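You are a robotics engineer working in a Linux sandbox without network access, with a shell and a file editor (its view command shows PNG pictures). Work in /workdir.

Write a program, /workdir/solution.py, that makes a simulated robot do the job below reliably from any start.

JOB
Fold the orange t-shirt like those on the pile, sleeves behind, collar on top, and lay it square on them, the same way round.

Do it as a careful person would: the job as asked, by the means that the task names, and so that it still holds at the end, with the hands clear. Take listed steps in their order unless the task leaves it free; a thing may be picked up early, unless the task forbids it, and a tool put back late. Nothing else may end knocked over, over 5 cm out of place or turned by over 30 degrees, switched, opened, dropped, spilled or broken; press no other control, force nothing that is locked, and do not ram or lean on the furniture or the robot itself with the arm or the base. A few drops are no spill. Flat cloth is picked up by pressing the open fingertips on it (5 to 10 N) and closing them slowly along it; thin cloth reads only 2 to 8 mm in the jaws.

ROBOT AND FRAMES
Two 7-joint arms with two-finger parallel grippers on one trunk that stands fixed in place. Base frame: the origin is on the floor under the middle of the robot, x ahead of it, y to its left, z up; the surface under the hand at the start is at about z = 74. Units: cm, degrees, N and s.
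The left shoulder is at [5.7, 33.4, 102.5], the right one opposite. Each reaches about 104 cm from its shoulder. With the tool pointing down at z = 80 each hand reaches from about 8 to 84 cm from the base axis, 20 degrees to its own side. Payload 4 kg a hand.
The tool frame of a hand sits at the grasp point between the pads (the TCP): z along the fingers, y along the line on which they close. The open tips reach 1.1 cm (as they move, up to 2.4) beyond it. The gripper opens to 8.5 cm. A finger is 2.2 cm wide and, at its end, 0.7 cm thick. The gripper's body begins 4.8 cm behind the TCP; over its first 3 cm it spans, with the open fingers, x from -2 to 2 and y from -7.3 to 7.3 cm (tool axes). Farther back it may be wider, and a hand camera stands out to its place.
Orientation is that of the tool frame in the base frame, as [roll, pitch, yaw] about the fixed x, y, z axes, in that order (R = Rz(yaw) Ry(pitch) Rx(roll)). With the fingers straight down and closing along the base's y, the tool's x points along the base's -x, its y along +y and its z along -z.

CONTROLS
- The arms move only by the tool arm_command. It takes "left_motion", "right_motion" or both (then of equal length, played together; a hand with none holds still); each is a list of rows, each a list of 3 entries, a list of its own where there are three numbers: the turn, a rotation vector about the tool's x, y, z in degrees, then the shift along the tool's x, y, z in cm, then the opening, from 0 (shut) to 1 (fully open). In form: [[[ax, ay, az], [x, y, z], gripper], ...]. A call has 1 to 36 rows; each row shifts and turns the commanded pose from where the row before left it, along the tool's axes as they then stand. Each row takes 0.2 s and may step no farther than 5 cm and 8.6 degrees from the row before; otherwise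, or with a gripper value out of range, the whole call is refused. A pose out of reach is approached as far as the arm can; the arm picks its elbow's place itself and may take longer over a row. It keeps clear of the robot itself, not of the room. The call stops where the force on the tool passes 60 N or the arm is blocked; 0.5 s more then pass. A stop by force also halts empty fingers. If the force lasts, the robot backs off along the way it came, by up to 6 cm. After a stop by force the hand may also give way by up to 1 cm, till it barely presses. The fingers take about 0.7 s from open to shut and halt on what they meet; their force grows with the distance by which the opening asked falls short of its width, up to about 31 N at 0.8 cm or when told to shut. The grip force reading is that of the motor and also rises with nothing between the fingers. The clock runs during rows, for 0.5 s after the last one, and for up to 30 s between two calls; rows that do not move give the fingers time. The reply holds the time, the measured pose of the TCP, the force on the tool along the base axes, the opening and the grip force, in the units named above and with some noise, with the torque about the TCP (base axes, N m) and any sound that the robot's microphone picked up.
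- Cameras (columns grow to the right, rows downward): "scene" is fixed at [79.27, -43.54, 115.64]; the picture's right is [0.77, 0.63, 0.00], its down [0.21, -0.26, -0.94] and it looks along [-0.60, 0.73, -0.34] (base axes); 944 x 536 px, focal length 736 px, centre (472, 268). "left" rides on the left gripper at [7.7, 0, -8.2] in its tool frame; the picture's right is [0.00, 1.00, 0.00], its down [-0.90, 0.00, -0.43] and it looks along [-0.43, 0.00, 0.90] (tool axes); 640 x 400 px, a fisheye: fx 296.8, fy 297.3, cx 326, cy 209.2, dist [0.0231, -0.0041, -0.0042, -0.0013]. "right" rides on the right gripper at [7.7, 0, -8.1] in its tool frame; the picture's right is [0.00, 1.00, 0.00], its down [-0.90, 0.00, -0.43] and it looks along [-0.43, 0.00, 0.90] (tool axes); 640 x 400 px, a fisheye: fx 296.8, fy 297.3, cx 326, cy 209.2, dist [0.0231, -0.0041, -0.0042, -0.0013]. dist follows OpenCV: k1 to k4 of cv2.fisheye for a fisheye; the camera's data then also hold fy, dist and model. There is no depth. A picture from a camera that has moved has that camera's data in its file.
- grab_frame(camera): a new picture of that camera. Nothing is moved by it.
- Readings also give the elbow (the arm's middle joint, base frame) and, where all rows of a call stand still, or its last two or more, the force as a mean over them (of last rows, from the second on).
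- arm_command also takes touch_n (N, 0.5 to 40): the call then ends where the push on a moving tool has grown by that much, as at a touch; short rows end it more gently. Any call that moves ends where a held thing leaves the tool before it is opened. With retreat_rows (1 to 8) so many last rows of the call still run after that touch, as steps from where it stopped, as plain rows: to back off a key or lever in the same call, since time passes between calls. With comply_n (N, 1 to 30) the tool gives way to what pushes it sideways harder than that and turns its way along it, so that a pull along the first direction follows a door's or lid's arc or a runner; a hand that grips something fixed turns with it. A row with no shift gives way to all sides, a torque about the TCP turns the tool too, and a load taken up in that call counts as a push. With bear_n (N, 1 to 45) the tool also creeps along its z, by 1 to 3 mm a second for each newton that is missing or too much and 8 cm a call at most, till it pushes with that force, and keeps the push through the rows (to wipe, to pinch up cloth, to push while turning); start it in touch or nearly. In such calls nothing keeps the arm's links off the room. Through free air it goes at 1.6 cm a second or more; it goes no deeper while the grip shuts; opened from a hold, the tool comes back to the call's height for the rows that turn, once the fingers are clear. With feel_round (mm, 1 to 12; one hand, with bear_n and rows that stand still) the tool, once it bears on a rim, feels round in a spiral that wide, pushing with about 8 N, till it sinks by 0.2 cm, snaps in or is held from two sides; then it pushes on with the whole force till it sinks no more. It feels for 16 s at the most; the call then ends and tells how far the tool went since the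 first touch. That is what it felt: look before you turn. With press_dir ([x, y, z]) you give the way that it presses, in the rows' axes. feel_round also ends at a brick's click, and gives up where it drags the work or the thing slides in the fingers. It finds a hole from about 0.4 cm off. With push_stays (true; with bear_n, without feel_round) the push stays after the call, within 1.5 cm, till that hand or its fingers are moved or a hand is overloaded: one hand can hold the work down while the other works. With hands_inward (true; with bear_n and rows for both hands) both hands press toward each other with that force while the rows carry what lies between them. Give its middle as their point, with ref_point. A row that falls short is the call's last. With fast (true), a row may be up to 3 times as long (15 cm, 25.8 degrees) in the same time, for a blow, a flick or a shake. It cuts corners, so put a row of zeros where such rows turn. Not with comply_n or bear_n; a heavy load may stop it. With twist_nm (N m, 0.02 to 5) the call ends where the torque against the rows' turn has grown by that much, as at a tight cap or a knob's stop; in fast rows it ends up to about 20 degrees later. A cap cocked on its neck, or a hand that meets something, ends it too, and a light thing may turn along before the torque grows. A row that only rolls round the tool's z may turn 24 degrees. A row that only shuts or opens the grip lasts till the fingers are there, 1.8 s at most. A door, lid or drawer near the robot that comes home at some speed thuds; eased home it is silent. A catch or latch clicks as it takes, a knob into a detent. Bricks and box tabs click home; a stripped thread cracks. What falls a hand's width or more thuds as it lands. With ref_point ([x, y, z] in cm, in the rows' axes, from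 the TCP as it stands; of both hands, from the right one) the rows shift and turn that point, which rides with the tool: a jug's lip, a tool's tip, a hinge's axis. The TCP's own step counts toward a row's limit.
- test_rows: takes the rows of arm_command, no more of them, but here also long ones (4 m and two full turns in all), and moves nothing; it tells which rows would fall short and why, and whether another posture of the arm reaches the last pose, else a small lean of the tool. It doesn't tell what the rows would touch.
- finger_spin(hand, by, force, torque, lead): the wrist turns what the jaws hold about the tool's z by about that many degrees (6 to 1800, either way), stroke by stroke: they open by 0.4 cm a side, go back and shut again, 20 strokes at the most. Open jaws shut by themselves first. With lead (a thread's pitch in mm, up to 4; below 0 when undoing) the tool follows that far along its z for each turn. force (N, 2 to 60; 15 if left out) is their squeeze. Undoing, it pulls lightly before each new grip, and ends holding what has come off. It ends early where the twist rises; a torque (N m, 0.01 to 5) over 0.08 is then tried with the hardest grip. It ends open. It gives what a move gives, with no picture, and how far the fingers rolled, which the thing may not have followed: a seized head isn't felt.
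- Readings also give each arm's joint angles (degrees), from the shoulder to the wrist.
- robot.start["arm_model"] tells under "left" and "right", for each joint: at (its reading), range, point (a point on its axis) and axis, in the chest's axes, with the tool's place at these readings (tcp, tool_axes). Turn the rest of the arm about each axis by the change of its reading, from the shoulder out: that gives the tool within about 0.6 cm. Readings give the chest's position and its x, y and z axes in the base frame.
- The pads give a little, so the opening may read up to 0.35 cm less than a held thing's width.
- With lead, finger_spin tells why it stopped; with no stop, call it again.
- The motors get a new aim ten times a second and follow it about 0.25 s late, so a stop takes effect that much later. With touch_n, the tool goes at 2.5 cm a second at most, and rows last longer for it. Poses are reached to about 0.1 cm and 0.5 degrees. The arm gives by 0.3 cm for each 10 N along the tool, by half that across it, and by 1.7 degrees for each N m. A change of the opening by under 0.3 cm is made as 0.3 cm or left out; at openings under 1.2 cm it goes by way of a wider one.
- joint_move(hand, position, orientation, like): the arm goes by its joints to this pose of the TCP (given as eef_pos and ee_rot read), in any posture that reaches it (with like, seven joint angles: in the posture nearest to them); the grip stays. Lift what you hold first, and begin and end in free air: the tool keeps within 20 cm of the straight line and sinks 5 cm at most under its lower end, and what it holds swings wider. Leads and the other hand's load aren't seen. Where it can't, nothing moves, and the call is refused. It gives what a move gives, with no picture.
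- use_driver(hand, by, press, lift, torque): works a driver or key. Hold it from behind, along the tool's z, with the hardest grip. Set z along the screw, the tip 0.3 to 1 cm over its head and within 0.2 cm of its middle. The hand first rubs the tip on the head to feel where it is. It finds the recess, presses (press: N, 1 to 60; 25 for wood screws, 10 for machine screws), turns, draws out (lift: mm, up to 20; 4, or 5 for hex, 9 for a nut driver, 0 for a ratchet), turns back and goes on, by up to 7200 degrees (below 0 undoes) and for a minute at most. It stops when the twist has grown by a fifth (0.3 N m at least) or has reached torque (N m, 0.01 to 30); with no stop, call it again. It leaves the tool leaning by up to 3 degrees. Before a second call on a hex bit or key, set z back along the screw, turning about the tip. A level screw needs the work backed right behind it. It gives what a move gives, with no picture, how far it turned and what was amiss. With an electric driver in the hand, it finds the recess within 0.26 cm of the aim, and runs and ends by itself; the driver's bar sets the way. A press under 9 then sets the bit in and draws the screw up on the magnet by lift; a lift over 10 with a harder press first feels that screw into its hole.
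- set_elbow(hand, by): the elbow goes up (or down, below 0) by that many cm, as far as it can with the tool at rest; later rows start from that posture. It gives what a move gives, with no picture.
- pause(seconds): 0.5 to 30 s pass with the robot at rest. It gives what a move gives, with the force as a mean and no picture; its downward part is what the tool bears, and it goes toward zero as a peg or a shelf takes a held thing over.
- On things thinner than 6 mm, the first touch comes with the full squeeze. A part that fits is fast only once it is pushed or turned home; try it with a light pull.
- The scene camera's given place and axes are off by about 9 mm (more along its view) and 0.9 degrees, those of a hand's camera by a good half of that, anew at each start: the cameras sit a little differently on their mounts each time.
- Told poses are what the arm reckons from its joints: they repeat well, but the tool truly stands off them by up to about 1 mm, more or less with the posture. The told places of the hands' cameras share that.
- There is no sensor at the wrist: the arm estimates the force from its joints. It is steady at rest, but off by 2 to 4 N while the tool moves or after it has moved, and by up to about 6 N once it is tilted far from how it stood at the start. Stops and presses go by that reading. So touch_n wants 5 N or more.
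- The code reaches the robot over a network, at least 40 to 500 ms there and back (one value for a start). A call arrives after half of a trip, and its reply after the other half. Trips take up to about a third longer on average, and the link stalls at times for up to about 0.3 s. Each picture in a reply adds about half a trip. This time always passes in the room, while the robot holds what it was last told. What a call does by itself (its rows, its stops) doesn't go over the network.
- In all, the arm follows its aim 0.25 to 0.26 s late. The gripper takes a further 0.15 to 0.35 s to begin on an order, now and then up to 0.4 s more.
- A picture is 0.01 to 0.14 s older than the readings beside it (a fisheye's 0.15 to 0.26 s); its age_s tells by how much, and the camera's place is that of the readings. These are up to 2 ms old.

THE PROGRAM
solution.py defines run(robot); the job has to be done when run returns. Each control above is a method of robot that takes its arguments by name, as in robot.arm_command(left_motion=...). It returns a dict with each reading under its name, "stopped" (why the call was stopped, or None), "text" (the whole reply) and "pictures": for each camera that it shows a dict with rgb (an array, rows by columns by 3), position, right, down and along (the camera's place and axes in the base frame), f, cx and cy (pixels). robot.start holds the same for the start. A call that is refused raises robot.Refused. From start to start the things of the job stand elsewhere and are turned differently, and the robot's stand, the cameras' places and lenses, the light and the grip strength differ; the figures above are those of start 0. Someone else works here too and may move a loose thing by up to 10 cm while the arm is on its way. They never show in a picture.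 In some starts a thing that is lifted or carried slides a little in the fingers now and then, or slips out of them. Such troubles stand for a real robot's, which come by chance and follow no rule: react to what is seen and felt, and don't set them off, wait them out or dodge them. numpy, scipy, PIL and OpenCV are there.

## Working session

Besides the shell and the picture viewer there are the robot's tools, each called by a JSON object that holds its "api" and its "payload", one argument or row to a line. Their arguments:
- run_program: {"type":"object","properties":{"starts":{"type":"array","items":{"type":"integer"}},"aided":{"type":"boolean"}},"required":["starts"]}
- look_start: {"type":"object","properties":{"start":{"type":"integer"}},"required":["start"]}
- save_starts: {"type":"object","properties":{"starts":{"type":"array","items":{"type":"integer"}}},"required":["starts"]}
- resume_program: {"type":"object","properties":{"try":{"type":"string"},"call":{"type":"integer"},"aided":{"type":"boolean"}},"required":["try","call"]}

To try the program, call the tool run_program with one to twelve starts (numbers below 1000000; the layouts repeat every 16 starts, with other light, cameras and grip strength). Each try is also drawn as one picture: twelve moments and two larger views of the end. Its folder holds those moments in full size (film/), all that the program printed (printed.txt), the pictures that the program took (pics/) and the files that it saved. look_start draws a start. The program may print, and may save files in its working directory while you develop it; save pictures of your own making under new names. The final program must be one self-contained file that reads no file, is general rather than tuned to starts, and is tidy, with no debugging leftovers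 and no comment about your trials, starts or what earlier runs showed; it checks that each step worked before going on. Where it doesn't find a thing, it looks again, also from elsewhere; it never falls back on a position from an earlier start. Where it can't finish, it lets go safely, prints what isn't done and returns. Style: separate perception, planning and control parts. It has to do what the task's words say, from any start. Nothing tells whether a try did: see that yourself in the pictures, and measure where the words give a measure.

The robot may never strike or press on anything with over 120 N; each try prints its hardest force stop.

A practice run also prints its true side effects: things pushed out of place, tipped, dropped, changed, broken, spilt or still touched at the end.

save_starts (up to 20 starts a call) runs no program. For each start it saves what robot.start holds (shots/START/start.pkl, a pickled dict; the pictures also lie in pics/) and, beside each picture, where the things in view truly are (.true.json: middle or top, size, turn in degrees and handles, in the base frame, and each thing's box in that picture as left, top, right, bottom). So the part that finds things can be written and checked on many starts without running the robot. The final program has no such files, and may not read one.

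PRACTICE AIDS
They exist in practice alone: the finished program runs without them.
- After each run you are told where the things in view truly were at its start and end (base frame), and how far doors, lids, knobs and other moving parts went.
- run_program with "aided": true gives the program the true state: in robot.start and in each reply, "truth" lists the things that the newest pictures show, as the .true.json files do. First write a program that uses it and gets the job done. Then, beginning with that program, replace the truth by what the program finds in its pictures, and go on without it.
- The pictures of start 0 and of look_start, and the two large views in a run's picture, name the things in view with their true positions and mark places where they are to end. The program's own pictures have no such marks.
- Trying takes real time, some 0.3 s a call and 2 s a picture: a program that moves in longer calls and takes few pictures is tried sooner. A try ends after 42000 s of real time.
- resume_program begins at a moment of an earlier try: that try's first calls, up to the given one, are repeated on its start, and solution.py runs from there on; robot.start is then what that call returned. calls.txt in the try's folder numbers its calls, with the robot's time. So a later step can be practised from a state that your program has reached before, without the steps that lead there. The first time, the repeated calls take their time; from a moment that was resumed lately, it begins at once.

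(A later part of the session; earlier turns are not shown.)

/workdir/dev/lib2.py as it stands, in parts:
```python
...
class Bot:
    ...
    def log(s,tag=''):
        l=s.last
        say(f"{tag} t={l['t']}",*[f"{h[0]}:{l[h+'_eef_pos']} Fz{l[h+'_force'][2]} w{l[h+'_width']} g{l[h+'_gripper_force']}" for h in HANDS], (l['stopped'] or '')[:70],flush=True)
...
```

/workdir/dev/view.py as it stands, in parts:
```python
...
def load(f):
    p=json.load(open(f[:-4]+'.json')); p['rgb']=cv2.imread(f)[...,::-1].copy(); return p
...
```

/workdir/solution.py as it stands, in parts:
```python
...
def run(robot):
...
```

```bash
cd /workdir; cat > dev/kin.py <<'E'
import numpy as np,pickle
from scipy.spatial.transform import Rotation as Rot
def rot(ax,a):
    K=np.array([[0,-ax[2],ax[1]],[ax[2],0,-ax[0]],[-ax[1],ax[0],0]]); return np.eye(3)+np.sin(a)*K+(1-np.cos(a))*K@K
class Arm:
    def __init__(s,start,h):
        m=start['arm_model'][h]; c=np.array(start['chest position'])
        s.at=np.radians(m['at']); s.p=np.array(m['point'])+c; s.a=np.array(m['axis']); s.a/=np.linalg.norm(s.a,axis=1)[:,None]
        s.t=np.array(m['tcp'])+c; s.R=Rot.from_matrix(np.array(m['tool_axes']).T).as_matrix(); s.lim=np.radians(m['range'])
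    def fk(s,q):
        R=np.eye(3); t=np.zeros(3); P=[];A=[]
        for i in range(7):
            P.append(R@s.p[i]+t); A.append(R@s.a[i]); r=rot(s.a[i],q[i]-s.at[i]); t=t+R@(s.p[i]-r@s.p[i]); R=R@r
        p=R@s.t+t; P=np.array(P);A=np.array(A)
        return p,R@s.R,np.vstack([np.cross(A,p-P).T,A.T]),P
E
python3 - <<'E'
import sys; sys.path.insert(0,'dev')
from kin import *
np.set_printoptions(precision=1,suppress=True,linewidth=200)
for st in range(16):
    s=pickle.load(open(f'shots/{st}/start.pkl','rb')); print(st,s['left_eef_pos'],s['left_joint angles'],s['right_eef_pos'],s['right_joint angles'])
s=pickle.load(open('shots/0/start.pkl','rb'))
L=pickle.load(open('runs/009_start0/log.pkl','rb'))
for h in ('left','right'):
    A=Arm(s,h); q=np.radians(s[h+'_joint angles'])
    for n,k,r in L[:140:1]:
        if h+'_eef_pos' not in r: continue
        q2=np.radians(r[h+'_joint angles']); p,R,J,P=A.fk((q+q2)/2)
        N=np.linalg.svd(J)[2][-1]; N*=np.sign(N[0])
        if h=='left': print(np.round(r[h+'_eef_pos']),np.degrees(q2),'null',round(np.degrees(N@(q2-q)),2),'tot',round(np.degrees(np.linalg.norm(q2-q)),1),(N*10))
        q=q2
E
```

```text
0 [46.54, 28.07, 105.59] [-37.5, 27.5, -68.8, 87.1, 25.7, 83.0, 147.8] [43.52, -14.87, 107.78] [-4.1, 19.2, -42.3, 82.6, 12.9, 83.1, 141.8]
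1 [47.98, 25.45, 105.51] [-12.5, 19.3, -31.8, 84.5, 10.3, 79.1, 160.2] [47.9, -25.69, 100.07] [-25.9, 27.3, -53.6, 91.6, 22.7, 72.7, 148.5]
2 [48.64, 24.37, 103.66] [-4.2, 19.7, -21.9, 85.8, 7.5, 75.9, 161.5] [49.58, -22.36, 106.6] [-23.5, 31.3, -64.0, 78.2, 27.9, 87.2, 141.7]
3 [55.31, 29.58, 98.07] [-32.3, 48.9, -76.1, 80.1, 47.2, 86.2, 138.8] [42.58, -17.5, 108.91] [-10.9, 16.6, -45.8, 84.2, 11.9, 84.1, 145.1]
4 [53.52, 9.28, 99.29] [10.9, 35.6, -28.8, 70.9, 16.7, 77.4, 141.3] [46.63, -27.97, 104.34] [-40.5, 36.4, -82.5, 88.6, 36.1, 86.6, 137.3]
5 [51.98, 35.22, 101.32] [23.7, 24.9, 40.2, 85.8, -16.3, 75.1, -161.9] [53.63, -8.49, 100.28] [12.1, 35.9, -28.5, 68.5, 16.5, 79.5, 141.1]
6 [54.33, 2.31, 107.26] [23.8, 39.8, -22.2, 46.5, 14.1, 95.7, 140.2] [47.45, -43.73, 106.2] [29.0, 24.8, 66.7, 85.6, -22.8, 84.4, -142.1]
7 [53.21, 10.99, 99.23] [7.7, 34.7, -31.0, 73.3, 17.6, 76.7, 141.7] [46.59, -28.06, 104.26] [-40.7, 36.5, -82.8, 88.9, 36.3, 86.6, 137.1]
8 [50.43, 20.21, 102.06] [-8.9, 27.2, -39.4, 82.2, 17.5, 76.7, 148.6] [49.54, -22.28, 103.47] [-23.3, 32.1, -62.5, 82.7, 28.5, 82.2, 140.7]
9 [51.77, 16.48, 103.06] [-1.1, 29.3, -35.0, 75.9, 16.6, 79.8, 146.6] [42.77, -16.87, 106.52] [-9.7, 17.9, -45.3, 87.2, 12.8, 80.2, 143.6]
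10 [48.04, 42.29, 102.12] [34.0, 31.3, 74.9, 91.0, -30.5, 81.3, -136.4] [53.45, -9.86, 99.95] [8.5, 35.7, -32.7, 70.7, 18.9, 78.7, 140.1]
11 [53.14, 11.39, 101.5] [6.4, 34.0, -33.5, 70.8, 18.3, 80.3, 141.7] [45.7, -29.39, 108.46] [-43.6, 31.1, -81.3, 84.3, 30.7, 90.4, 144.0]
12 [47.35, 35.94, 104.61] [19.3, 16.0, 31.4, 89.6, -8.5, 76.9, -166.9] [37.55, -2.09, 100.09] [41.3, 20.6, -4.1, 89.7, 1.5, 69.8, 134.3]
13 [51.55, 17.49, 101.67] [-6.7, 30.8, -42.7, 78.9, 20.8, 78.1, 143.8] [41.81, -19.22, 107.95] [-22.9, 18.2, -59.6, 87.9, 15.8, 82.8, 142.7]
14 [42.16, 18.47, 108.71] [-1.6, 12.8, -29.7, 86.2, 6.3, 82.7, 151.6] [50.73, -19.55, 104.05] [-13.3, 29.9, -50.0, 78.5, 22.6, 81.8, 144.1]
15 [51.31, 30.43, 106.09] [-31.4, 30.3, -58.8, 77.8, 25.6, 85.8, 154.5] [43.57, -14.75, 104.91] [-2.3, 19.5, -39.2, 86.9, 12.5, 77.9, 142.0]
[ 47.  27. 105.] [-35.6  26.8 -66.2  87.7  24.6  81.7 140.4] null 0.13 tot 8.3 [ 2.5 -3.2  6.8  0.1 -4.1 -1.8  4.1]
[ 47.  27. 105.] [-33.8  26.2 -64.   88.2  23.7  80.5 133.6] null 0.04 tot 7.6 [ 2.8 -3.   6.9  0.1 -4.1 -1.7  4. ]
[ 47.  26. 104.] [-31.9  25.6 -61.4  88.8  22.7  79.2 126. ] null 0.18 tot 8.5 [ 3.  -2.9  7.   0.1 -4.  -1.6  3.9]
[ 47.  26. 104.] [-29.8  25.3 -59.1  89.1  21.9  78.3 118.7] null 0.02 tot 8.0 [ 3.2 -2.8  7.   0.1 -3.9 -1.5  3.8]
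[ 47.  25. 103.] [-27.7  24.9 -56.7  89.7  21.1  77.1 111.2] null 0.18 tot 8.3 [ 3.4 -2.6  7.1  0.1 -3.9 -1.4  3.8]
[ 47.  25. 103.] [-25.8  24.6 -54.6  90.2  20.3  76.  104.1] null 0.08 tot 7.8 [ 3.6 -2.5  7.1  0.1 -3.8 -1.3  3.7]
[ 47.  24. 102.] [-23.7  24.3 -52.3  90.6  19.6  75.   96.6] null 0.17 tot 8.2 [ 3.8 -2.4  7.2  0.1 -3.7 -1.2  3.6]
[ 47.  24. 102.] [-21.5  23.8 -50.   91.5  19.1  73.5  88.5] null 0.11 tot 8.9 [ 4.  -2.3  7.2  0.1 -3.7 -1.2  3.6]
[ 47.  23. 101.] [-19.6  24.  -47.9  91.7  18.2  72.8  81.4] null 0.15 tot 7.7 [ 4.1 -2.2  7.2  0.1 -3.6 -1.1  3.5]
[ 47.  22. 100.] [-17.3  23.7 -45.7  92.2  17.8  71.6  73.6] null 0.18 tot 8.5 [ 4.2 -2.1  7.2  0.1 -3.6 -1.   3.5]
[ 47.  22. 100.] [-15.1  23.7 -43.6  92.6  17.2  70.7  65.9] null 0.13 tot 8.4 [ 4.3 -2.   7.2  0.1 -3.6 -1.   3.4]
[47. 21. 99.] [-13.1  23.7 -41.6  92.9  16.6  69.7  58.5] null 0.12 tot 8.0 [ 4.4 -1.9  7.2  0.1 -3.6 -0.9  3.4]
[47. 21. 99.] [-11.   23.8 -39.5  93.3  16.1  68.8  50.9] null 0.14 tot 8.2 [ 4.5 -1.8  7.2  0.2 -3.5 -0.9  3.4]
[47. 20. 98.] [ -8.9  23.8 -37.5  93.7  15.5  67.8  43.2] null 0.12 tot 8.3 [ 4.5 -1.7  7.2  0.2 -3.5 -0.8  3.4]
[47. 20. 98.] [ -6.6  24.  -35.5  93.9  15.   66.9  35.5] null 0.15 tot 8.3 [ 4.6 -1.6  7.2  0.2 -3.5 -0.8  3.3]
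[47. 19. 97.] [ -4.7  24.1 -33.5  94.2  14.4  65.9  28. ] null 0.1 tot 8.1 [ 4.6 -1.5  7.2  0.2 -3.5 -0.8  3.3]
[47. 19. 97.] [ -2.6  24.3 -31.5  94.6  13.8  65.   20.5] null 0.18 tot 8.1 [ 4.7 -1.4  7.2  0.2 -3.5 -0.7  3.3]
[47. 18. 96.] [ -0.5  24.4 -29.5  94.9  13.2  64.1  12.9] null 0.16 tot 8.2 [ 4.7 -1.4  7.2  0.2 -3.6 -0.7  3.3]
[47. 17. 96.] [  1.6  24.7 -27.5  94.9  12.6  63.4   5.2] null 0.08 tot 8.3 [ 4.7 -1.3  7.2  0.2 -3.6 -0.7  3.3]
[47. 17. 95.] [  3.7  25.  -25.6  95.1  12.   62.5  -2.3] null 0.09 tot 8.1 [ 4.8 -1.2  7.2  0.2 -3.6 -0.6  3.3]
[47. 16. 95.] [  5.7  25.4 -23.6  95.2  11.3  61.7  -9.5] null 0.21 tot 7.8 [ 4.8 -1.1  7.1  0.2 -3.6 -0.6  3.4]
[47. 16. 94.] [  7.8  25.7 -21.7  95.4  10.6  60.8 -16.9] null 0.12 tot 8.0 [ 4.8 -1.1  7.1  0.2 -3.7 -0.6  3.4]
[47. 15. 94.] [  9.8  26.  -19.7  95.5   9.9  60.  -24.5] null 0.05 tot 8.2 [ 4.8 -1.   7.1  0.2 -3.7 -0.5  3.4]
[47. 15. 93.] [ 11.9  26.4 -17.8  95.7   9.1  59.2 -31.8] null 0.13 tot 7.9 [ 4.8 -0.9  7.1  0.2 -3.8 -0.5  3.5]
[47. 14. 93.] [ 14.   26.8 -15.7  95.7   8.3  58.4 -39.3] null 0.17 tot 8.2 [ 4.8 -0.9  7.1  0.2 -3.8 -0.4  3.5]
[47. 14. 92.] [ 14.7  27.5 -15.6  95.6   8.5  58.  -47.2] null -2.51 tot 8.0 [ 4.7 -0.8  7.   0.2 -3.9 -0.4  3.5]
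[47. 13. 92.] [ 16.8  28.  -13.5  95.7   7.5  57.1 -54.7] null 0.16 tot 8.2 [ 4.7 -0.8  7.   0.2 -3.9 -0.4  3.6]
[47. 12. 91.] [ 18.9  28.5 -11.5  95.5   6.6  56.5 -61.9] null 0.1 tot 7.9 [ 4.7 -0.7  7.   0.2 -4.  -0.4  3.6]
[47. 12. 91.] [ 20.9  29.   -9.5  95.5   5.6  55.8 -68.8] null 0.18 tot 7.6 [ 4.6 -0.6  6.9  0.2 -4.1 -0.3  3.7]
[47. 11. 90.] [ 22.8  29.6  -7.5  95.3   4.4  55.3 -75.9] null 0.09 tot 7.8 [ 4.6 -0.5  6.9  0.2 -4.1 -0.3  3.7]
[47. 11. 90.] [ 24.8  30.2  -5.4  95.3   3.2  54.6 -82.9] null 0.21 tot 7.7 [ 4.6 -0.5  6.9  0.2 -4.2 -0.2  3.8]
[47. 10. 89.] [ 26.7  30.7  -3.4  95.3   2.   53.9 -89.9] null 0.06 tot 7.7 [ 4.5 -0.4  6.8  0.2 -4.3 -0.1  3.8]
[47. 10. 89.] [ 28.7  31.4  -1.3  95.1   0.7  53.4 -96.8] null 0.2 tot 7.6 [ 4.5 -0.3  6.8  0.2 -4.3 -0.1  3.9]
[47.  9. 88.] [  30.7   32.     0.7   95.1   -0.6   52.8 -103.7] null 0.09 tot 7.6 [ 4.5 -0.2  6.7  0.2 -4.4  0.   3.9]
[44.  9. 91.] [  32.6   26.6    1.3   97.6   -0.9   55.7 -107.2] null 0.26 tot 7.8 [ 4.6 -0.2  6.9  0.2 -4.1  0.   3.8]
[41.  9. 95.] [  35.    21.3    1.9   99.5   -0.7   59.2 -111.7] null 0.24 tot 8.4 [ 5.1 -0.2  7.2  0.2 -3.4  0.   3.3]
[38. 10. 98.] [  37.1   16.1    1.9  100.6   -0.5   63.4 -115.8] null 0.12 tot 8.2 [ 5.6 -0.2  7.4  0.2 -2.7  0.   2.7]
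[ 35.  10. 101.] [  39.1   11.     1.7  101.1   -0.4   67.7 -120.8] null 0.1 tot 8.6 [ 6.  -0.2  7.5  0.2 -1.9  0.   2.1]
[ 32.  10. 104.] [  41.1    6.4    0.8  100.6   -0.1   73.  -126.1] null -0.07 tot 9.1 [ 6.4 -0.2  7.5  0.2 -1.2  0.   1.4]
[ 30.  11. 107.] [  42.9    2.3   -0.5   99.1    0.1   78.6 -131.2] null -0.06 tot 9.0 [ 6.7 -0.2  7.3  0.2 -0.6  0.   0.7]
[ 27.  11. 111.] [  44.4   -1.5   -2.3   97.1    0.    84.2 -137.1] null -0.22 tot 9.5 [ 7.  -0.2  7.1  0.2 -0.1  0.   0.1]
[ 24.  11. 114.] [  45.7   -4.5   -4.5   94.1   -0.4   90.3 -143. ] null -0.27 tot 9.8 [ 7.3 -0.2  6.8  0.2  0.3 -0.  -0.5]
[ 21.  11. 117.] [  46.7   -6.9   -7.2   90.4   -0.8   96.4 -149.1] null -0.46 tot 10.1 [ 7.5 -0.1  6.5  0.2  0.6 -0.  -1. ]
[ 18.  12. 120.] [  47.5   -8.5  -10.1   85.5   -1.5  102.9 -155.2] null -0.47 tot 10.8 [ 7.7 -0.   6.2  0.2  0.8 -0.  -1.4]
[ 15.  12. 123.] [  48.1   -9.7  -13.4   80.4   -2.3  108.8 -161.8] null -0.5 tot 10.8 [ 7.8  0.1  5.9  0.2  1.  -0.1 -1.8]
[ 19.  13. 121.] [  45.7   -8.8   -9.1   83.9   -1.6  104.7 -154.9] null -0.48 tot 10.1 [ 7.9  0.1  5.8  0.2  1.  -0.1 -1.8]
[ 22.  13. 119.] [  43.2   -7.3   -5.6   86.7   -0.9  100.5 -148.7] null -0.62 tot 9.2 [ 7.7 -0.   6.1  0.2  0.9 -0.  -1.5]
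[ 26.  14. 117.] [  40.7   -5.    -2.4   88.5   -0.4   96.6 -143. ] null -0.43 tot 8.5 [ 7.6 -0.1  6.4  0.2  0.7 -0.  -1.1]
[ 29.  14. 115.] [  38.2   -2.     0.4   89.6   -0.2   92.5 -137.7] null -0.3 tot 8.3 [ 7.4 -0.2  6.7  0.2  0.4 -0.  -0.6]
[ 33.  15. 113.] [  35.6    1.4    2.7   90.1   -0.2   88.6 -132.7] null -0.31 tot 8.0 [ 7.1 -0.2  7.   0.2  0.  -0.  -0.1]
[ 37.  16. 111.] [  33.2    5.3    4.6   89.6   -0.5   85.3 -128.4] null -0.08 tot 7.4 [ 6.8 -0.2  7.3  0.2 -0.4  0.   0.5]
[ 40.  16. 109.] [  30.6    9.5    6.1   88.3   -1.2   82.3 -124.2] null -0.1 tot 7.4 [ 6.4 -0.1  7.5  0.2 -1.   0.   1.1]
[ 44.  17. 107.] [  28.1   14.1    7.3   86.5   -2.    79.7 -120.6] null 0.05 tot 7.2 [ 6.  -0.1  7.6  0.2 -1.6  0.   1.7]
[ 48.  18. 105.] [  25.8   18.9    8.    83.7   -2.8   77.6 -117.4] null 0.04 tot 7.2 [ 5.6 -0.   7.7  0.2 -2.2  0.1  2.2]
[ 51.  18. 103.] [  25.3   23.7   11.1   80.4   -4.7   76.3 -113.8] null 3.53 tot 7.9 [ 5.2  0.1  7.6  0.2 -2.8  0.2  2.6]
[ 55.  19. 100.] [  22.9   28.9   11.3   76.    -5.8   75.6 -111.4] null 0.08 tot 7.7 [ 4.7  0.2  7.6  0.2 -3.4  0.3  2.9]
[58. 19. 98.] [  20.7   34.5   11.5   70.5   -6.8   75.8 -109.3] null 0.29 tot 8.5 [ 4.3  0.2  7.5  0.2 -4.   0.3  3.1]
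[62. 20. 96.] [  18.5   40.    11.5   64.2   -7.7   76.5 -107.7] null 0.11 tot 8.9 [ 3.8  0.2  7.4  0.2 -4.6  0.4  3.2]
[60. 20. 94.] [  19.4   38.    11.2   71.6   -7.4   71.  -106.7] null 0.17 tot 9.5 [ 3.7  0.3  7.3  0.2 -4.7  0.4  3.3]
[58. 20. 92.] [  19.9   36.7   10.7   78.2   -7.1   65.8 -105.1] null 0.14 tot 8.7 [ 3.9  0.3  7.1  0.2 -4.6  0.4  3.4]
[56. 20. 90.] [  20.6   35.6   10.2   84.5   -6.9   60.6 -104. ] null 0.13 tot 8.4 [ 4.1  0.2  7.   0.2 -4.6  0.4  3.6]
[54. 20. 88.] [  21.    34.7    9.6   90.2   -6.7   55.7 -102.6] null 0.1 tot 7.7 [ 4.2  0.2  6.8  0.2 -4.6  0.4  3.8]
[52. 20. 86.] [  21.3   34.3    8.9   95.7   -6.6   50.5 -101.2] null 0.08 tot 7.7 [ 4.2  0.2  6.6  0.2 -4.7  0.4  4. ]
[50. 20. 84.] [  21.8   34.1    8.3  100.9   -6.6   45.4 -100.1] null 0.2 tot 7.4 [ 4.2  0.2  6.4  0.2 -4.8  0.4  4.3]
[50. 19. 88.] [  23.5   30.3    9.1   98.7   -5.9   51.5 -101.9] null 0.3 tot 8.0 [ 4.4  0.2  6.5  0.2 -4.6  0.3  4.2]
[49. 18. 92.] [  25.2   26.9    9.7   95.7   -5.2   57.7 -103.8] null 0.3 tot 8.1 [ 4.7  0.2  6.9  0.2 -4.   0.3  3.7]
[49. 17. 96.] [  26.6   24.1   10.    92.1   -4.5   64.1 -105.5] null 0.15 tot 8.2 [ 5.   0.2  7.2  0.2 -3.5  0.2  3.3]
[ 48.  17. 100.] [  28.1   21.8   10.1   87.8   -4.    70.8 -107.3] null 0.18 tot 8.6 [ 5.1  0.1  7.4  0.2 -3.1  0.2  2.9]
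[ 48.  16. 104.] [  29.2   20.2   10.1   82.5   -3.6   77.5 -108.9] null 0.03 tot 8.9 [ 5.2  0.1  7.6  0.2 -2.8  0.2  2.6]
[ 47.  15. 108.] [  30.2   19.1   10.    76.6   -3.3   84.4 -110.4] null -0.03 tot 9.3 [ 5.3  0.1  7.7  0.2 -2.6  0.1  2.4]
[ 47.  14. 112.] [  31.2   19.     9.9   69.5   -3.2   91.7 -111.8] null 0.04 tot 10.3 [ 5.2  0.1  7.8  0.2 -2.5  0.1  2.3]
[ 45.  15. 109.] [  31.8   16.2    9.6   79.2   -2.7   84.7 -112.2] null -0.0 tot 12.3 [ 5.4  0.1  7.8  0.2 -2.3  0.1  2.2]
[ 43.  15. 106.] [  32.2   14.2    9.4   87.7   -2.4   78.3 -112.6] null 0.05 tot 10.8 [ 5.7  0.   7.7  0.2 -2.   0.1  2. ]
[ 41.  16. 103.] [  32.6   12.7    9.    95.5   -2.1   72.  -113.1] null -0.1 tot 10.2 [ 5.9  0.   7.6  0.2 -1.8  0.1  1.9]
[ 39.  17. 100.] [  32.9   11.6    8.7  102.9   -2.    65.6 -113.5] null -0.02 tot 9.9 [ 6.1 -0.   7.5  0.2 -1.7  0.1  1.9]
[38. 17. 97.] [  33.1   11.2    8.4  109.8   -2.    59.  -113.9] null -0.07 tot 9.6 [ 6.2 -0.   7.4  0.2 -1.6  0.1  1.9]
[36. 18. 94.] [  33.3   11.3    8.   116.5   -2.1   52.3 -114.1] null -0.1 tot 9.5 [ 6.2 -0.   7.4  0.2 -1.7  0.1  2. ]
[34. 19. 90.] [  33.4   12.2    7.7  122.8   -2.4   45.1 -114.1] null -0.02 tot 9.6 [ 6.2 -0.   7.3  0.2 -1.9  0.1  2.2]
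[32. 19. 87.] [  33.6   14.     7.3  128.8   -3.    37.3 -114. ] null 0.05 tot 10.0 [ 6.  -0.   7.1  0.2 -2.4  0.1  2.8]
[30. 20. 84.] [  33.6   16.9    6.7  134.6   -4.1   28.7 -113.5] null 0.13 tot 10.9 [ 5.6 -0.   6.7  0.2 -3.3  0.1  3.6]
[32. 20. 84.] [  31.5   18.7    6.8  131.4   -4.5   30.2 -111.1] null 0.13 tot 5.1 [ 5.1 -0.   6.3  0.2 -3.9  0.2  4.3]
[34. 20. 84.] [  29.9   20.3    7.   128.3   -4.7   31.6 -109.3] null 0.16 tot 4.5 [ 5.   0.   6.3  0.2 -4.   0.2  4.4]
[36. 20. 84.] [  27.    22.1    5.3  124.8   -3.7   33.3 -108.9] null -2.75 tot 5.6 [ 4.9  0.   6.2  0.2 -4.2  0.2  4.4]
[39. 20. 84.] [  25.6   23.9    5.4  121.2   -4.    35.1 -107.3] null 0.2 tot 4.9 [ 4.8 -0.   6.2  0.2 -4.3  0.2  4.5]
[41. 20. 84.] [  24.4   25.7    5.6  117.6   -4.2   36.9 -106. ] null 0.2 tot 4.8 [ 4.7  0.   6.2  0.2 -4.4  0.2  4.5]
[43. 20. 84.] [  23.3   27.5    5.7  114.    -4.4   38.7 -104.8] null 0.16 tot 4.7 [ 4.6  0.   6.2  0.2 -4.5  0.2  4.5]
[45. 20. 84.] [  22.5   29.4    5.9  110.2   -4.6   40.6 -103.8] null 0.29 tot 4.8 [ 4.5  0.   6.2  0.2 -4.6  0.2  4.5]
[45. 20. 84.] [  22.5   29.4    5.9  110.3   -4.5   40.5 -103.8] null -0.05 tot 0.2 [ 4.4  0.   6.2  0.2 -4.7  0.2  4.5]
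[45. 20. 84.] [  22.5   29.4    5.9  110.3   -4.5   40.5 -103.8] null 0.0 tot 0.0 [ 4.4  0.   6.2  0.2 -4.7  0.2  4.5]
[45. 20. 84.] [  22.5   29.4    5.9  110.3   -4.5   40.5 -103.8] null 0.0 tot 0.0 [ 4.4  0.   6.2  0.2 -4.7  0.2  4.5]
[45. 20. 84.] [  22.5   29.4    5.9  110.3   -4.5   40.5 -103.8] null 0.0 tot 0.0 [ 4.4  0.   6.2  0.2 -4.7  0.2  4.5]
[45. 20. 84.] [  22.5   29.4    5.9  110.3   -4.5   40.5 -103.8] null 0.0 tot 0.0 [ 4.4  0.   6.2  0.2 -4.7  0.2  4.5]
[45. 20. 84.] [  22.5   29.4    5.9  110.3   -4.5   40.5 -103.8] null 0.0 tot 0.0 [ 4.4  0.   6.2  0.2 -4.7  0.2  4.5]
[45. 20. 85.] [ 21.1  28.3   4.  109.7  -3.   42.1 -97.9] null 0.12 tot 6.8 [ 4.5  0.   6.3  0.2 -4.6  0.2  4.4]
[45. 20. 86.] [ 19.8  27.2   2.1 109.   -1.5  43.6 -91.7] null 0.17 tot 7.1 [ 4.6 -0.1  6.4  0.2 -4.4  0.1  4.2]
[45. 20. 87.] [ 18.3  26.1   0.2 108.3  -0.2  45.4 -85.3] null 0.12 tot 7.3 [ 4.8 -0.2  6.6  0.2 -4.2  0.   4.1]
[45. 20. 88.] [ 17.   25.4  -1.7 107.4   0.9  47.3 -79.1] null 0.08 tot 7.1 [ 4.9 -0.2  6.7  0.2 -4.  -0.   3.9]
[45. 20. 89.] [ 15.6  24.5  -3.6 106.5   1.9  49.2 -72.4] null 0.15 tot 7.5 [ 5.  -0.3  6.8  0.2 -3.9 -0.1  3.8]
[45. 20. 90.] [ 14.3  23.8  -5.4 105.6   2.8  50.9 -65.8] null 0.15 tot 7.3 [ 5.  -0.4  6.9  0.2 -3.7 -0.1  3.6]
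[45. 20. 91.] [ 12.9  23.   -7.2 104.7   3.5  52.6 -59. ] null 0.15 tot 7.5 [ 5.1 -0.4  7.   0.2 -3.6 -0.1  3.5]
[45. 20. 92.] [ 11.5  22.2  -9.  103.8   4.2  54.5 -52.2] null 0.04 tot 7.5 [ 5.2 -0.5  7.1  0.2 -3.4 -0.2  3.4]
[45. 20. 93.] [ 10.3  21.6 -10.8 102.6   4.7  56.4 -45.3] null 0.13 tot 7.6 [ 5.2 -0.6  7.1  0.2 -3.3 -0.2  3.2]
[45. 20. 94.] [  8.7  20.7 -12.6 102.    5.   57.6 -38. ] null 0.06 tot 7.9 [ 5.3 -0.6  7.2  0.2 -3.2 -0.2  3.1]
[45. 20. 95.] [  7.5  20.1 -14.3 100.9   5.4  59.5 -30.9] null 0.12 tot 7.8 [ 5.3 -0.7  7.2  0.2 -3.1 -0.2  3. ]
[45. 20. 96.] [  6.3  19.8 -15.9  99.7   5.8  61.3 -24.1] null 0.02 tot 7.4 [ 5.4 -0.7  7.3  0.2 -3.  -0.2  2.9]
[44. 16. 95.] [ 10.3  21.7 -18.1  99.9   7.5  59.6 -31.2] null -2.25 tot 9.0 [ 5.3 -0.8  7.3  0.2 -3.1 -0.3  3. ]
[43. 12. 94.] [ 15.7  24.  -18.2  99.2   8.4  58.2 -37.1] null 0.29 tot 8.5 [ 5.1 -0.9  7.2  0.2 -3.4 -0.4  3.3]
[43.  8. 92.] [ 21.1  26.6 -18.1  97.9   9.4  57.  -42.7] null 0.18 tot 8.5 [ 4.9 -0.9  7.1  0.2 -3.7 -0.4  3.5]
[42.  4. 91.] [ 26.2  29.5 -17.8  95.8  10.2  56.2 -47.6] null 0.19 tot 8.0 [ 4.6 -0.9  6.9  0.2 -4.  -0.5  3.7]
[41.  1. 90.] [ 31.4  32.8 -17.2  92.9  10.9  55.9 -52.3] null 0.25 tot 8.3 [ 4.4 -0.9  6.8  0.2 -4.3 -0.6  3.8]
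[40. -3. 88.] [ 36.2  36.2 -16.5  89.3  11.5  56.2 -56.3] null 0.21 tot 8.0 [ 4.1 -0.9  6.7  0.2 -4.6 -0.6  3.9]
[40. -7. 87.] [ 40.7  39.9 -15.8  84.8  11.9  57.  -59.7] null 0.2 tot 8.2 [ 3.9 -0.9  6.6  0.2 -4.9 -0.7  4. ]
[ 39. -11.  86.] [ 44.8  43.7 -15.1  79.9  12.1  57.9 -62.4] null 0.29 tot 8.0 [ 3.7 -0.9  6.5  0.2 -5.2 -0.7  4. ]
[ 38. -15.  84.] [ 48.   48.  -15.8  73.8  13.4  59.9 -65.7] null -2.0 tot 9.1 [ 3.4 -0.9  6.5  0.2 -5.5 -0.7  3.9]
[ 38. -13.  87.] [ 46.2  43.7 -16.3  76.2  12.6  61.7 -64.3] null 0.33 tot 5.8 [ 3.4 -0.9  6.6  0.2 -5.4 -0.8  3.8]
[ 38. -11.  90.] [ 44.3  39.5 -16.8  78.1  11.7  63.9 -62.7] null 0.3 tot 5.8 [ 3.6 -0.9  6.8  0.2 -5.1 -0.7  3.7]
[38. -9. 94.] [ 42.2  35.5 -17.3  79.2  10.7  66.7 -60.9] null 0.18 tot 5.8 [ 3.9 -0.9  7.   0.2 -4.7 -0.6  3.6]
[38. -6. 97.] [ 40.2  31.7 -17.7  79.9   9.8  69.8 -58.6] null 0.27 tot 5.9 [ 4.1 -0.9  7.2  0.2 -4.4 -0.6  3.4]
[ 38.  -4. 100.] [ 38.2  28.2 -18.   79.5   8.7  73.6 -56.4] null 0.18 tot 6.1 [ 4.3 -0.9  7.3  0.2 -4.  -0.5  3.2]
[ 38.  -2. 103.] [ 36.   24.8 -18.1  79.    7.7  77.4 -54. ] null 0.13 tot 6.2 [ 4.6 -0.9  7.5  0.2 -3.6 -0.4  3. ]
[ 38.   0. 106.] [ 33.8  21.8 -18.1  77.5   6.7  81.7 -51.5] null 0.03 tot 6.5 [ 4.8 -0.8  7.6  0.2 -3.2 -0.3  2.7]
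[ 40.   0. 107.] [ 33.6  21.6 -18.6  75.7   9.8  81.5 -45.7] null 0.07 tot 6.8 [ 4.9 -0.8  7.7  0.2 -3.  -0.4  2.6]
[ 42.   0. 109.] [ 33.3  21.4 -19.1  74.   12.7  81.2 -39.5] null 0.14 tot 7.1 [ 4.9 -0.8  7.7  0.2 -3.1 -0.5  2.5]
[ 44.   0. 110.] [ 32.9  20.9 -19.7  73.2  15.9  80.2 -33.1] null 0.01 tot 7.3 [ 4.8 -0.8  7.7  0.2 -3.2 -0.6  2.5]
[ 46.   1. 111.] [ 32.5  20.3 -20.3  73.   19.   78.4 -26.8] null 0.05 tot 7.3 [ 4.8 -0.8  7.7  0.2 -3.2 -0.7  2.4]
[ 47.   1. 112.] [ 32.1  19.8 -20.7  72.7  22.3  76.6 -20.6] null 0.08 tot 7.3 [ 4.9 -0.9  7.7  0.2 -3.2 -0.8  2.3]
[ 49.   1. 114.] [ 31.4  19.6 -21.2  72.1  24.9  74.9 -13.9] null 0.12 tot 7.5 [ 4.9 -0.9  7.7  0.2 -3.2 -0.9  2.3]
[ 52.   1. 115.] [ 30.8  19.8 -21.4  70.8  27.9  73.5  -7.6] null 0.06 tot 7.3 [ 4.8 -0.9  7.7  0.2 -3.3 -1.   2.2]
[ 53.   1. 116.] [ 30.5  19.9 -21.7  70.2  30.9  71.6  -1.7] null 0.08 tot 6.9 [ 4.8 -0.9  7.7  0.2 -3.4 -1.2  2.2]
[ 56.   1. 117.] [ 29.7  20.4 -21.9  68.8  33.4  70.    4.8] null 0.11 tot 7.3 [ 4.7 -0.9  7.6  0.2 -3.5 -1.3  2.1]
[ 58.   1. 119.] [ 29.1  21.1 -22.1  67.1  36.   69.   11.5] null 0.07 tot 7.5 [ 4.6 -0.9  7.6  0.2 -3.7 -1.4  2.1]
[ 60.   1. 120.] [ 28.9  21.9 -22.4  65.5  38.7  67.5  17.6] null 0.03 tot 7.1 [ 4.5 -0.9  7.6  0.2 -3.9 -1.5  2.1]
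[ 61.   1. 122.] [ 28.8  22.4 -22.4  64.3  41.5  65.8  23.3] null 0.19 tot 6.7 [ 4.4 -0.9  7.6  0.2 -4.  -1.6  2. ]
[ 64.   2. 122.] [ 28.6  24.  -21.7  63.1  45.1  64.5  28.5] null 0.03 tot 6.8 [ 4.2 -0.9  7.6  0.2 -4.2 -1.7  2. ]
[ 66.   2. 123.] [ 26.8  24.8 -23.8  62.6  49.6  62.4  33.6] null -2.98 tot 7.7 [ 4.1 -0.9  7.5  0.2 -4.3 -1.8  1.9]
[ 65.   2. 119.] [ 26.2  25.1 -23.6  67.9  48.5  59.9  31. ] null 0.43 tot 6.5 [ 4.1 -1.   7.5  0.2 -4.3 -1.9  2. ]
[ 64.   2. 115.] [ 25.5  25.8 -23.7  71.9  47.1  58.   29.4] null 0.27 tot 5.0 [ 4.2 -1.   7.4  0.2 -4.3 -2.   2.1]
[ 63.   2. 111.] [ 24.9  27.  -23.7  75.8  46.1  55.6  27.7] null 0.22 tot 5.2 [ 4.2 -1.   7.3  0.2 -4.3 -2.   2.3]
[ 62.   2. 106.] [ 24.8  28.8 -23.4  79.1  45.6  53.5  25.9] null 0.25 tot 4.7 [ 4.2 -1.1  7.2  0.2 -4.4 -2.1  2.5]
[ 62.   2. 102.] [ 24.4  30.9 -23.3  81.7  44.8  51.4  24.7] null 0.21 tot 4.2 [ 4.1 -1.1  7.   0.2 -4.5 -2.1  2.7]
```

```bash
cd /workdir; cat > dev/fake.py <<'E'
"""dry run of solution.py against a kinematic stand-in: catches exceptions, row limit errors, joint margins"""
import sys,pickle,json,numpy as np,os,importlib.util
sys.path.insert(0,'/workdir/dev')
from kin import *
class Refused(Exception): pass
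def things(n):
    th=[]
    for c in ('scene','left','right'): th+=json.load(open(f'/workdir/shots/{n}/pics/000_{c}.true.json'))['things']
    return th
class Fake:
    Refused=Refused
    def __init__(s,n,verbose=False):
        s.n=n; s.start=pickle.load(open(f'/workdir/shots/{n}/start.pkl','rb')); s.cur=dict(s.start); s.t=0; s.calls=0; s.v=verbose
        s.start['truth']=s.cur['truth']=things(n)
        s.A={h:Arm(s.start,h) for h in('left','right')}; s.q={h:np.radians(s.start[h+'_joint angles']) for h in s.A}
    def ik(s,h,P,R):
        q=s.q[h]
        for i in range(12):
            p,r,J,_=s.A[h].fk(q); e=np.r_[(P-p)/100,Rot.from_matrix(R@r.T).as_rotvec()]; J=J.copy(); J[:3]/=100
            if np.abs(e).max()<2e-4: break
            d=J.T@np.linalg.solve(J@J.T+1e-4*np.eye(6),e); q=q+d*min(1,.08/np.abs(d).max())
        s.q[h]=q; return np.linalg.norm(e[:3])*100
    def arm_command(s,**k):
        s.calls+=1
        for h in ('left','right'):
            rows=k.get(h+'_motion')
            if not rows: continue
            assert len(rows)<=36
            P=np.array(s.cur[h+'_eef_pos']); R=Rot.from_euler('xyz',s.cur[h+'_ee_rot'],degrees=True).as_matrix(); bad={}
            for rv,sh,g in rows:
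                m=3 if k.get('fast') else 1
                assert np.linalg.norm(sh)<=5*m,sh; assert 0<=g<=1
                assert np.linalg.norm(rv)<=8.6*m or (rv[0]==rv[1]==0 and not any(sh) and abs(rv[2])<=24),rv
                P=P+R@sh; R=R@Rot.from_rotvec(rv,degrees=True).as_matrix()
                e=s.ik(h,P,R); q=np.degrees(s.q[h])
                for nm,val,b in (('err',e,e>.3),('q1',q[0],abs(q[0])>110),('q3',q[2],abs(q[2])>95),('q4',q[3],q[3]<18 or q[3]>140),('q5',q[4],abs(q[4])>150),('q6',q[5],abs(q[5])>108 or abs(q[5])<8),('q7',q[6],abs(q[6])>160)):
                    if b and s.calls>1: bad[nm]=(round(val,1),P.round().tolist())
            if bad: print(s.n,'call',s.calls,h,bad)
            if s.v: print(s.n,s.calls,h,P.round(),q.round())
            s.cur[h+'_eef_pos']=P.round(2).tolist(); s.cur[h+'_ee_rot']=Rot.from_matrix(R).as_euler('xyz',degrees=True).round(2).tolist(); s.cur[h+'_width']=max(.3,8.5*g); n=len(rows); s.cur[h+'_joint angles']=q.round(1).tolist()
        s.t+=.2*n+.7; s.cur['t']=round(s.t,1); return dict(s.cur)
    def grab_frame(s,camera): return dict(s.cur)
    def pause(s,seconds): return dict(s.cur)
if __name__=='__main__':
    sp=importlib.util.spec_from_file_location('sol','/workdir/solution.py'); m=importlib.util.module_from_spec(sp); sp.loader.exec_module(m)
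    os.makedirs('/tmp/fake',exist_ok=True); os.chdir('/tmp/fake'); m.FAKE=True
    for n in sys.argv[1:]:
        if n!='-v': m.run(Fake(int(n),'-v' in sys.argv))
E
python3 - <<'E'
import sys; sys.path.insert(0,'dev')
from fake import *
for n in list(range(16))+[20,36,52]:
    T=things(n); p=[t for t in T if t['name']=='folded orange t-shirt' and t['centre'][2]>76]; s=[t for t in T if t['name']=='orange t-shirt']
    print(n,(p[0]['centre'],p[0]['yaw']+90,p[0].get('size')) if p else None,s[0]['neck'] if s else None,s[0]['own_corners'][2] if s else None)
print(p[0]);print(s[0])
E
```

```text
0 ([70.8, -4.6, 77.1], 11.0, [18.9, 22.9, 2.1]) [51.7, 5.7, 74.2] [49.6, -20.0, 74.1]
1 ([72.0, -5.2, 77.1], -16.0, [18.9, 22.9, 2.1]) [52.5, -2.0, 74.2] [45.8, -27.0, 74.1]
2 ([71.8, -11.9, 77.1], 19.0, [18.9, 22.9, 2.1]) [50.4, -1.4, 74.2] [46.0, -27.0, 74.1]
3 ([71.8, -7.1, 77.1], 25.0, [18.9, 22.9, 2.1]) [54.5, 8.6, 74.2] [50.1, -16.9, 74.1]
4 ([74.1, -11.5, 77.1], -5.0, [18.9, 22.9, 2.1]) [51.1, -8.1, 74.2] [48.4, -33.8, 74.1]
5 ([71.0, -0.3, 77.1], 22.0, [18.9, 22.9, 2.1]) [46.0, 12.3, 74.2] [43.2, -13.4, 74.1]
6 ([68.3, -21.0, 77.1], 16.0, [18.9, 22.9, 2.1]) [47.8, -8.7, 74.2] [45.4, -34.4, 74.1]
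7 ([68.6, -14.3, 77.1], -3.0, [18.9, 22.9, 2.1]) [48.5, -4.4, 74.2] [43.0, -29.7, 74.1]
8 ([68.3, -3.5, 77.1], 3.0, [18.9, 22.9, 2.1]) [46.6, 9.0, 74.2] [42.4, -16.5, 74.1]
9 ([67.2, -12.7, 77.1], 19.0, [18.9, 22.9, 2.1]) [46.6, 8.5, 74.2] [44.7, -17.3, 74.1]
10 ([74.1, 6.1, 77.1], -14.0, [18.9, 22.9, 2.1]) [50.3, 10.9, 74.2] [46.8, -14.7, 74.1]
11 ([76.0, -12.4, 77.1], 9.0, [18.9, 22.9, 2.1]) [55.8, -7.0, 74.2] [51.0, -32.4, 74.1]
12 ([68.6, -2.1, 77.1], 2.0, [18.9, 22.9, 2.1]) [45.7, 16.7, 74.2] [41.8, -8.9, 74.1]
13 None [57.8, -0.5, 74.2] [52.0, -25.7, 74.1]
14 ([72.4, -7.5, 77.1], -24.0, [18.9, 22.9, 2.1]) [51.4, 6.6, 74.2] [48.5, -19.1, 74.1]
15 ([74.6, -7.6, 77.1], -6.0, [18.9, 22.9, 2.1]) [52.3, 8.3, 74.2] [47.5, -17.1, 74.1]
20 ([74.1, -11.5, 77.1], -5.0, [18.9, 22.9, 2.1]) [51.1, -8.1, 74.2] [48.4, -33.8, 74.1]
36 None [51.1, -8.1, 74.2] [48.4, -33.8, 74.1]
52 ([74.1, -11.5, 77.1], -5.0, [18.9, 22.9, 2.1]) [51.1, -8.1, 74.2] [48.4, -33.8, 74.1]
{'name': 'folded orange t-shirt', 'centre': [74.1, -11.5, 77.1], 'size': [18.9, 22.9, 2.1], 'yaw': -95.0, 'tilt': 0, 'foot_top_z': [76.1, 78.2], 'box': [0, 460, 211, 536]}
{'name': 'orange t-shirt', 'centre': [39.0, -11.9, 74.9], 'corners': [[24.5, -10.6, 76.3], [47.3, -34.4, 74.2], [54.3, -12.8, 74.2], [43.4, 5.0, 75.0]], 'top_z': 77.5, 'own_corners': [[41.7, -10.2, 74.8], [48.9, -1.9, 75.5], [48.4, -33.8, 74.1], [48.6, -4.6, 74.8]], 'lies_open': 0.46, 'neck': [51.1, -8.1, 74.2], 'box': [280, 385, 574, 536]}
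```

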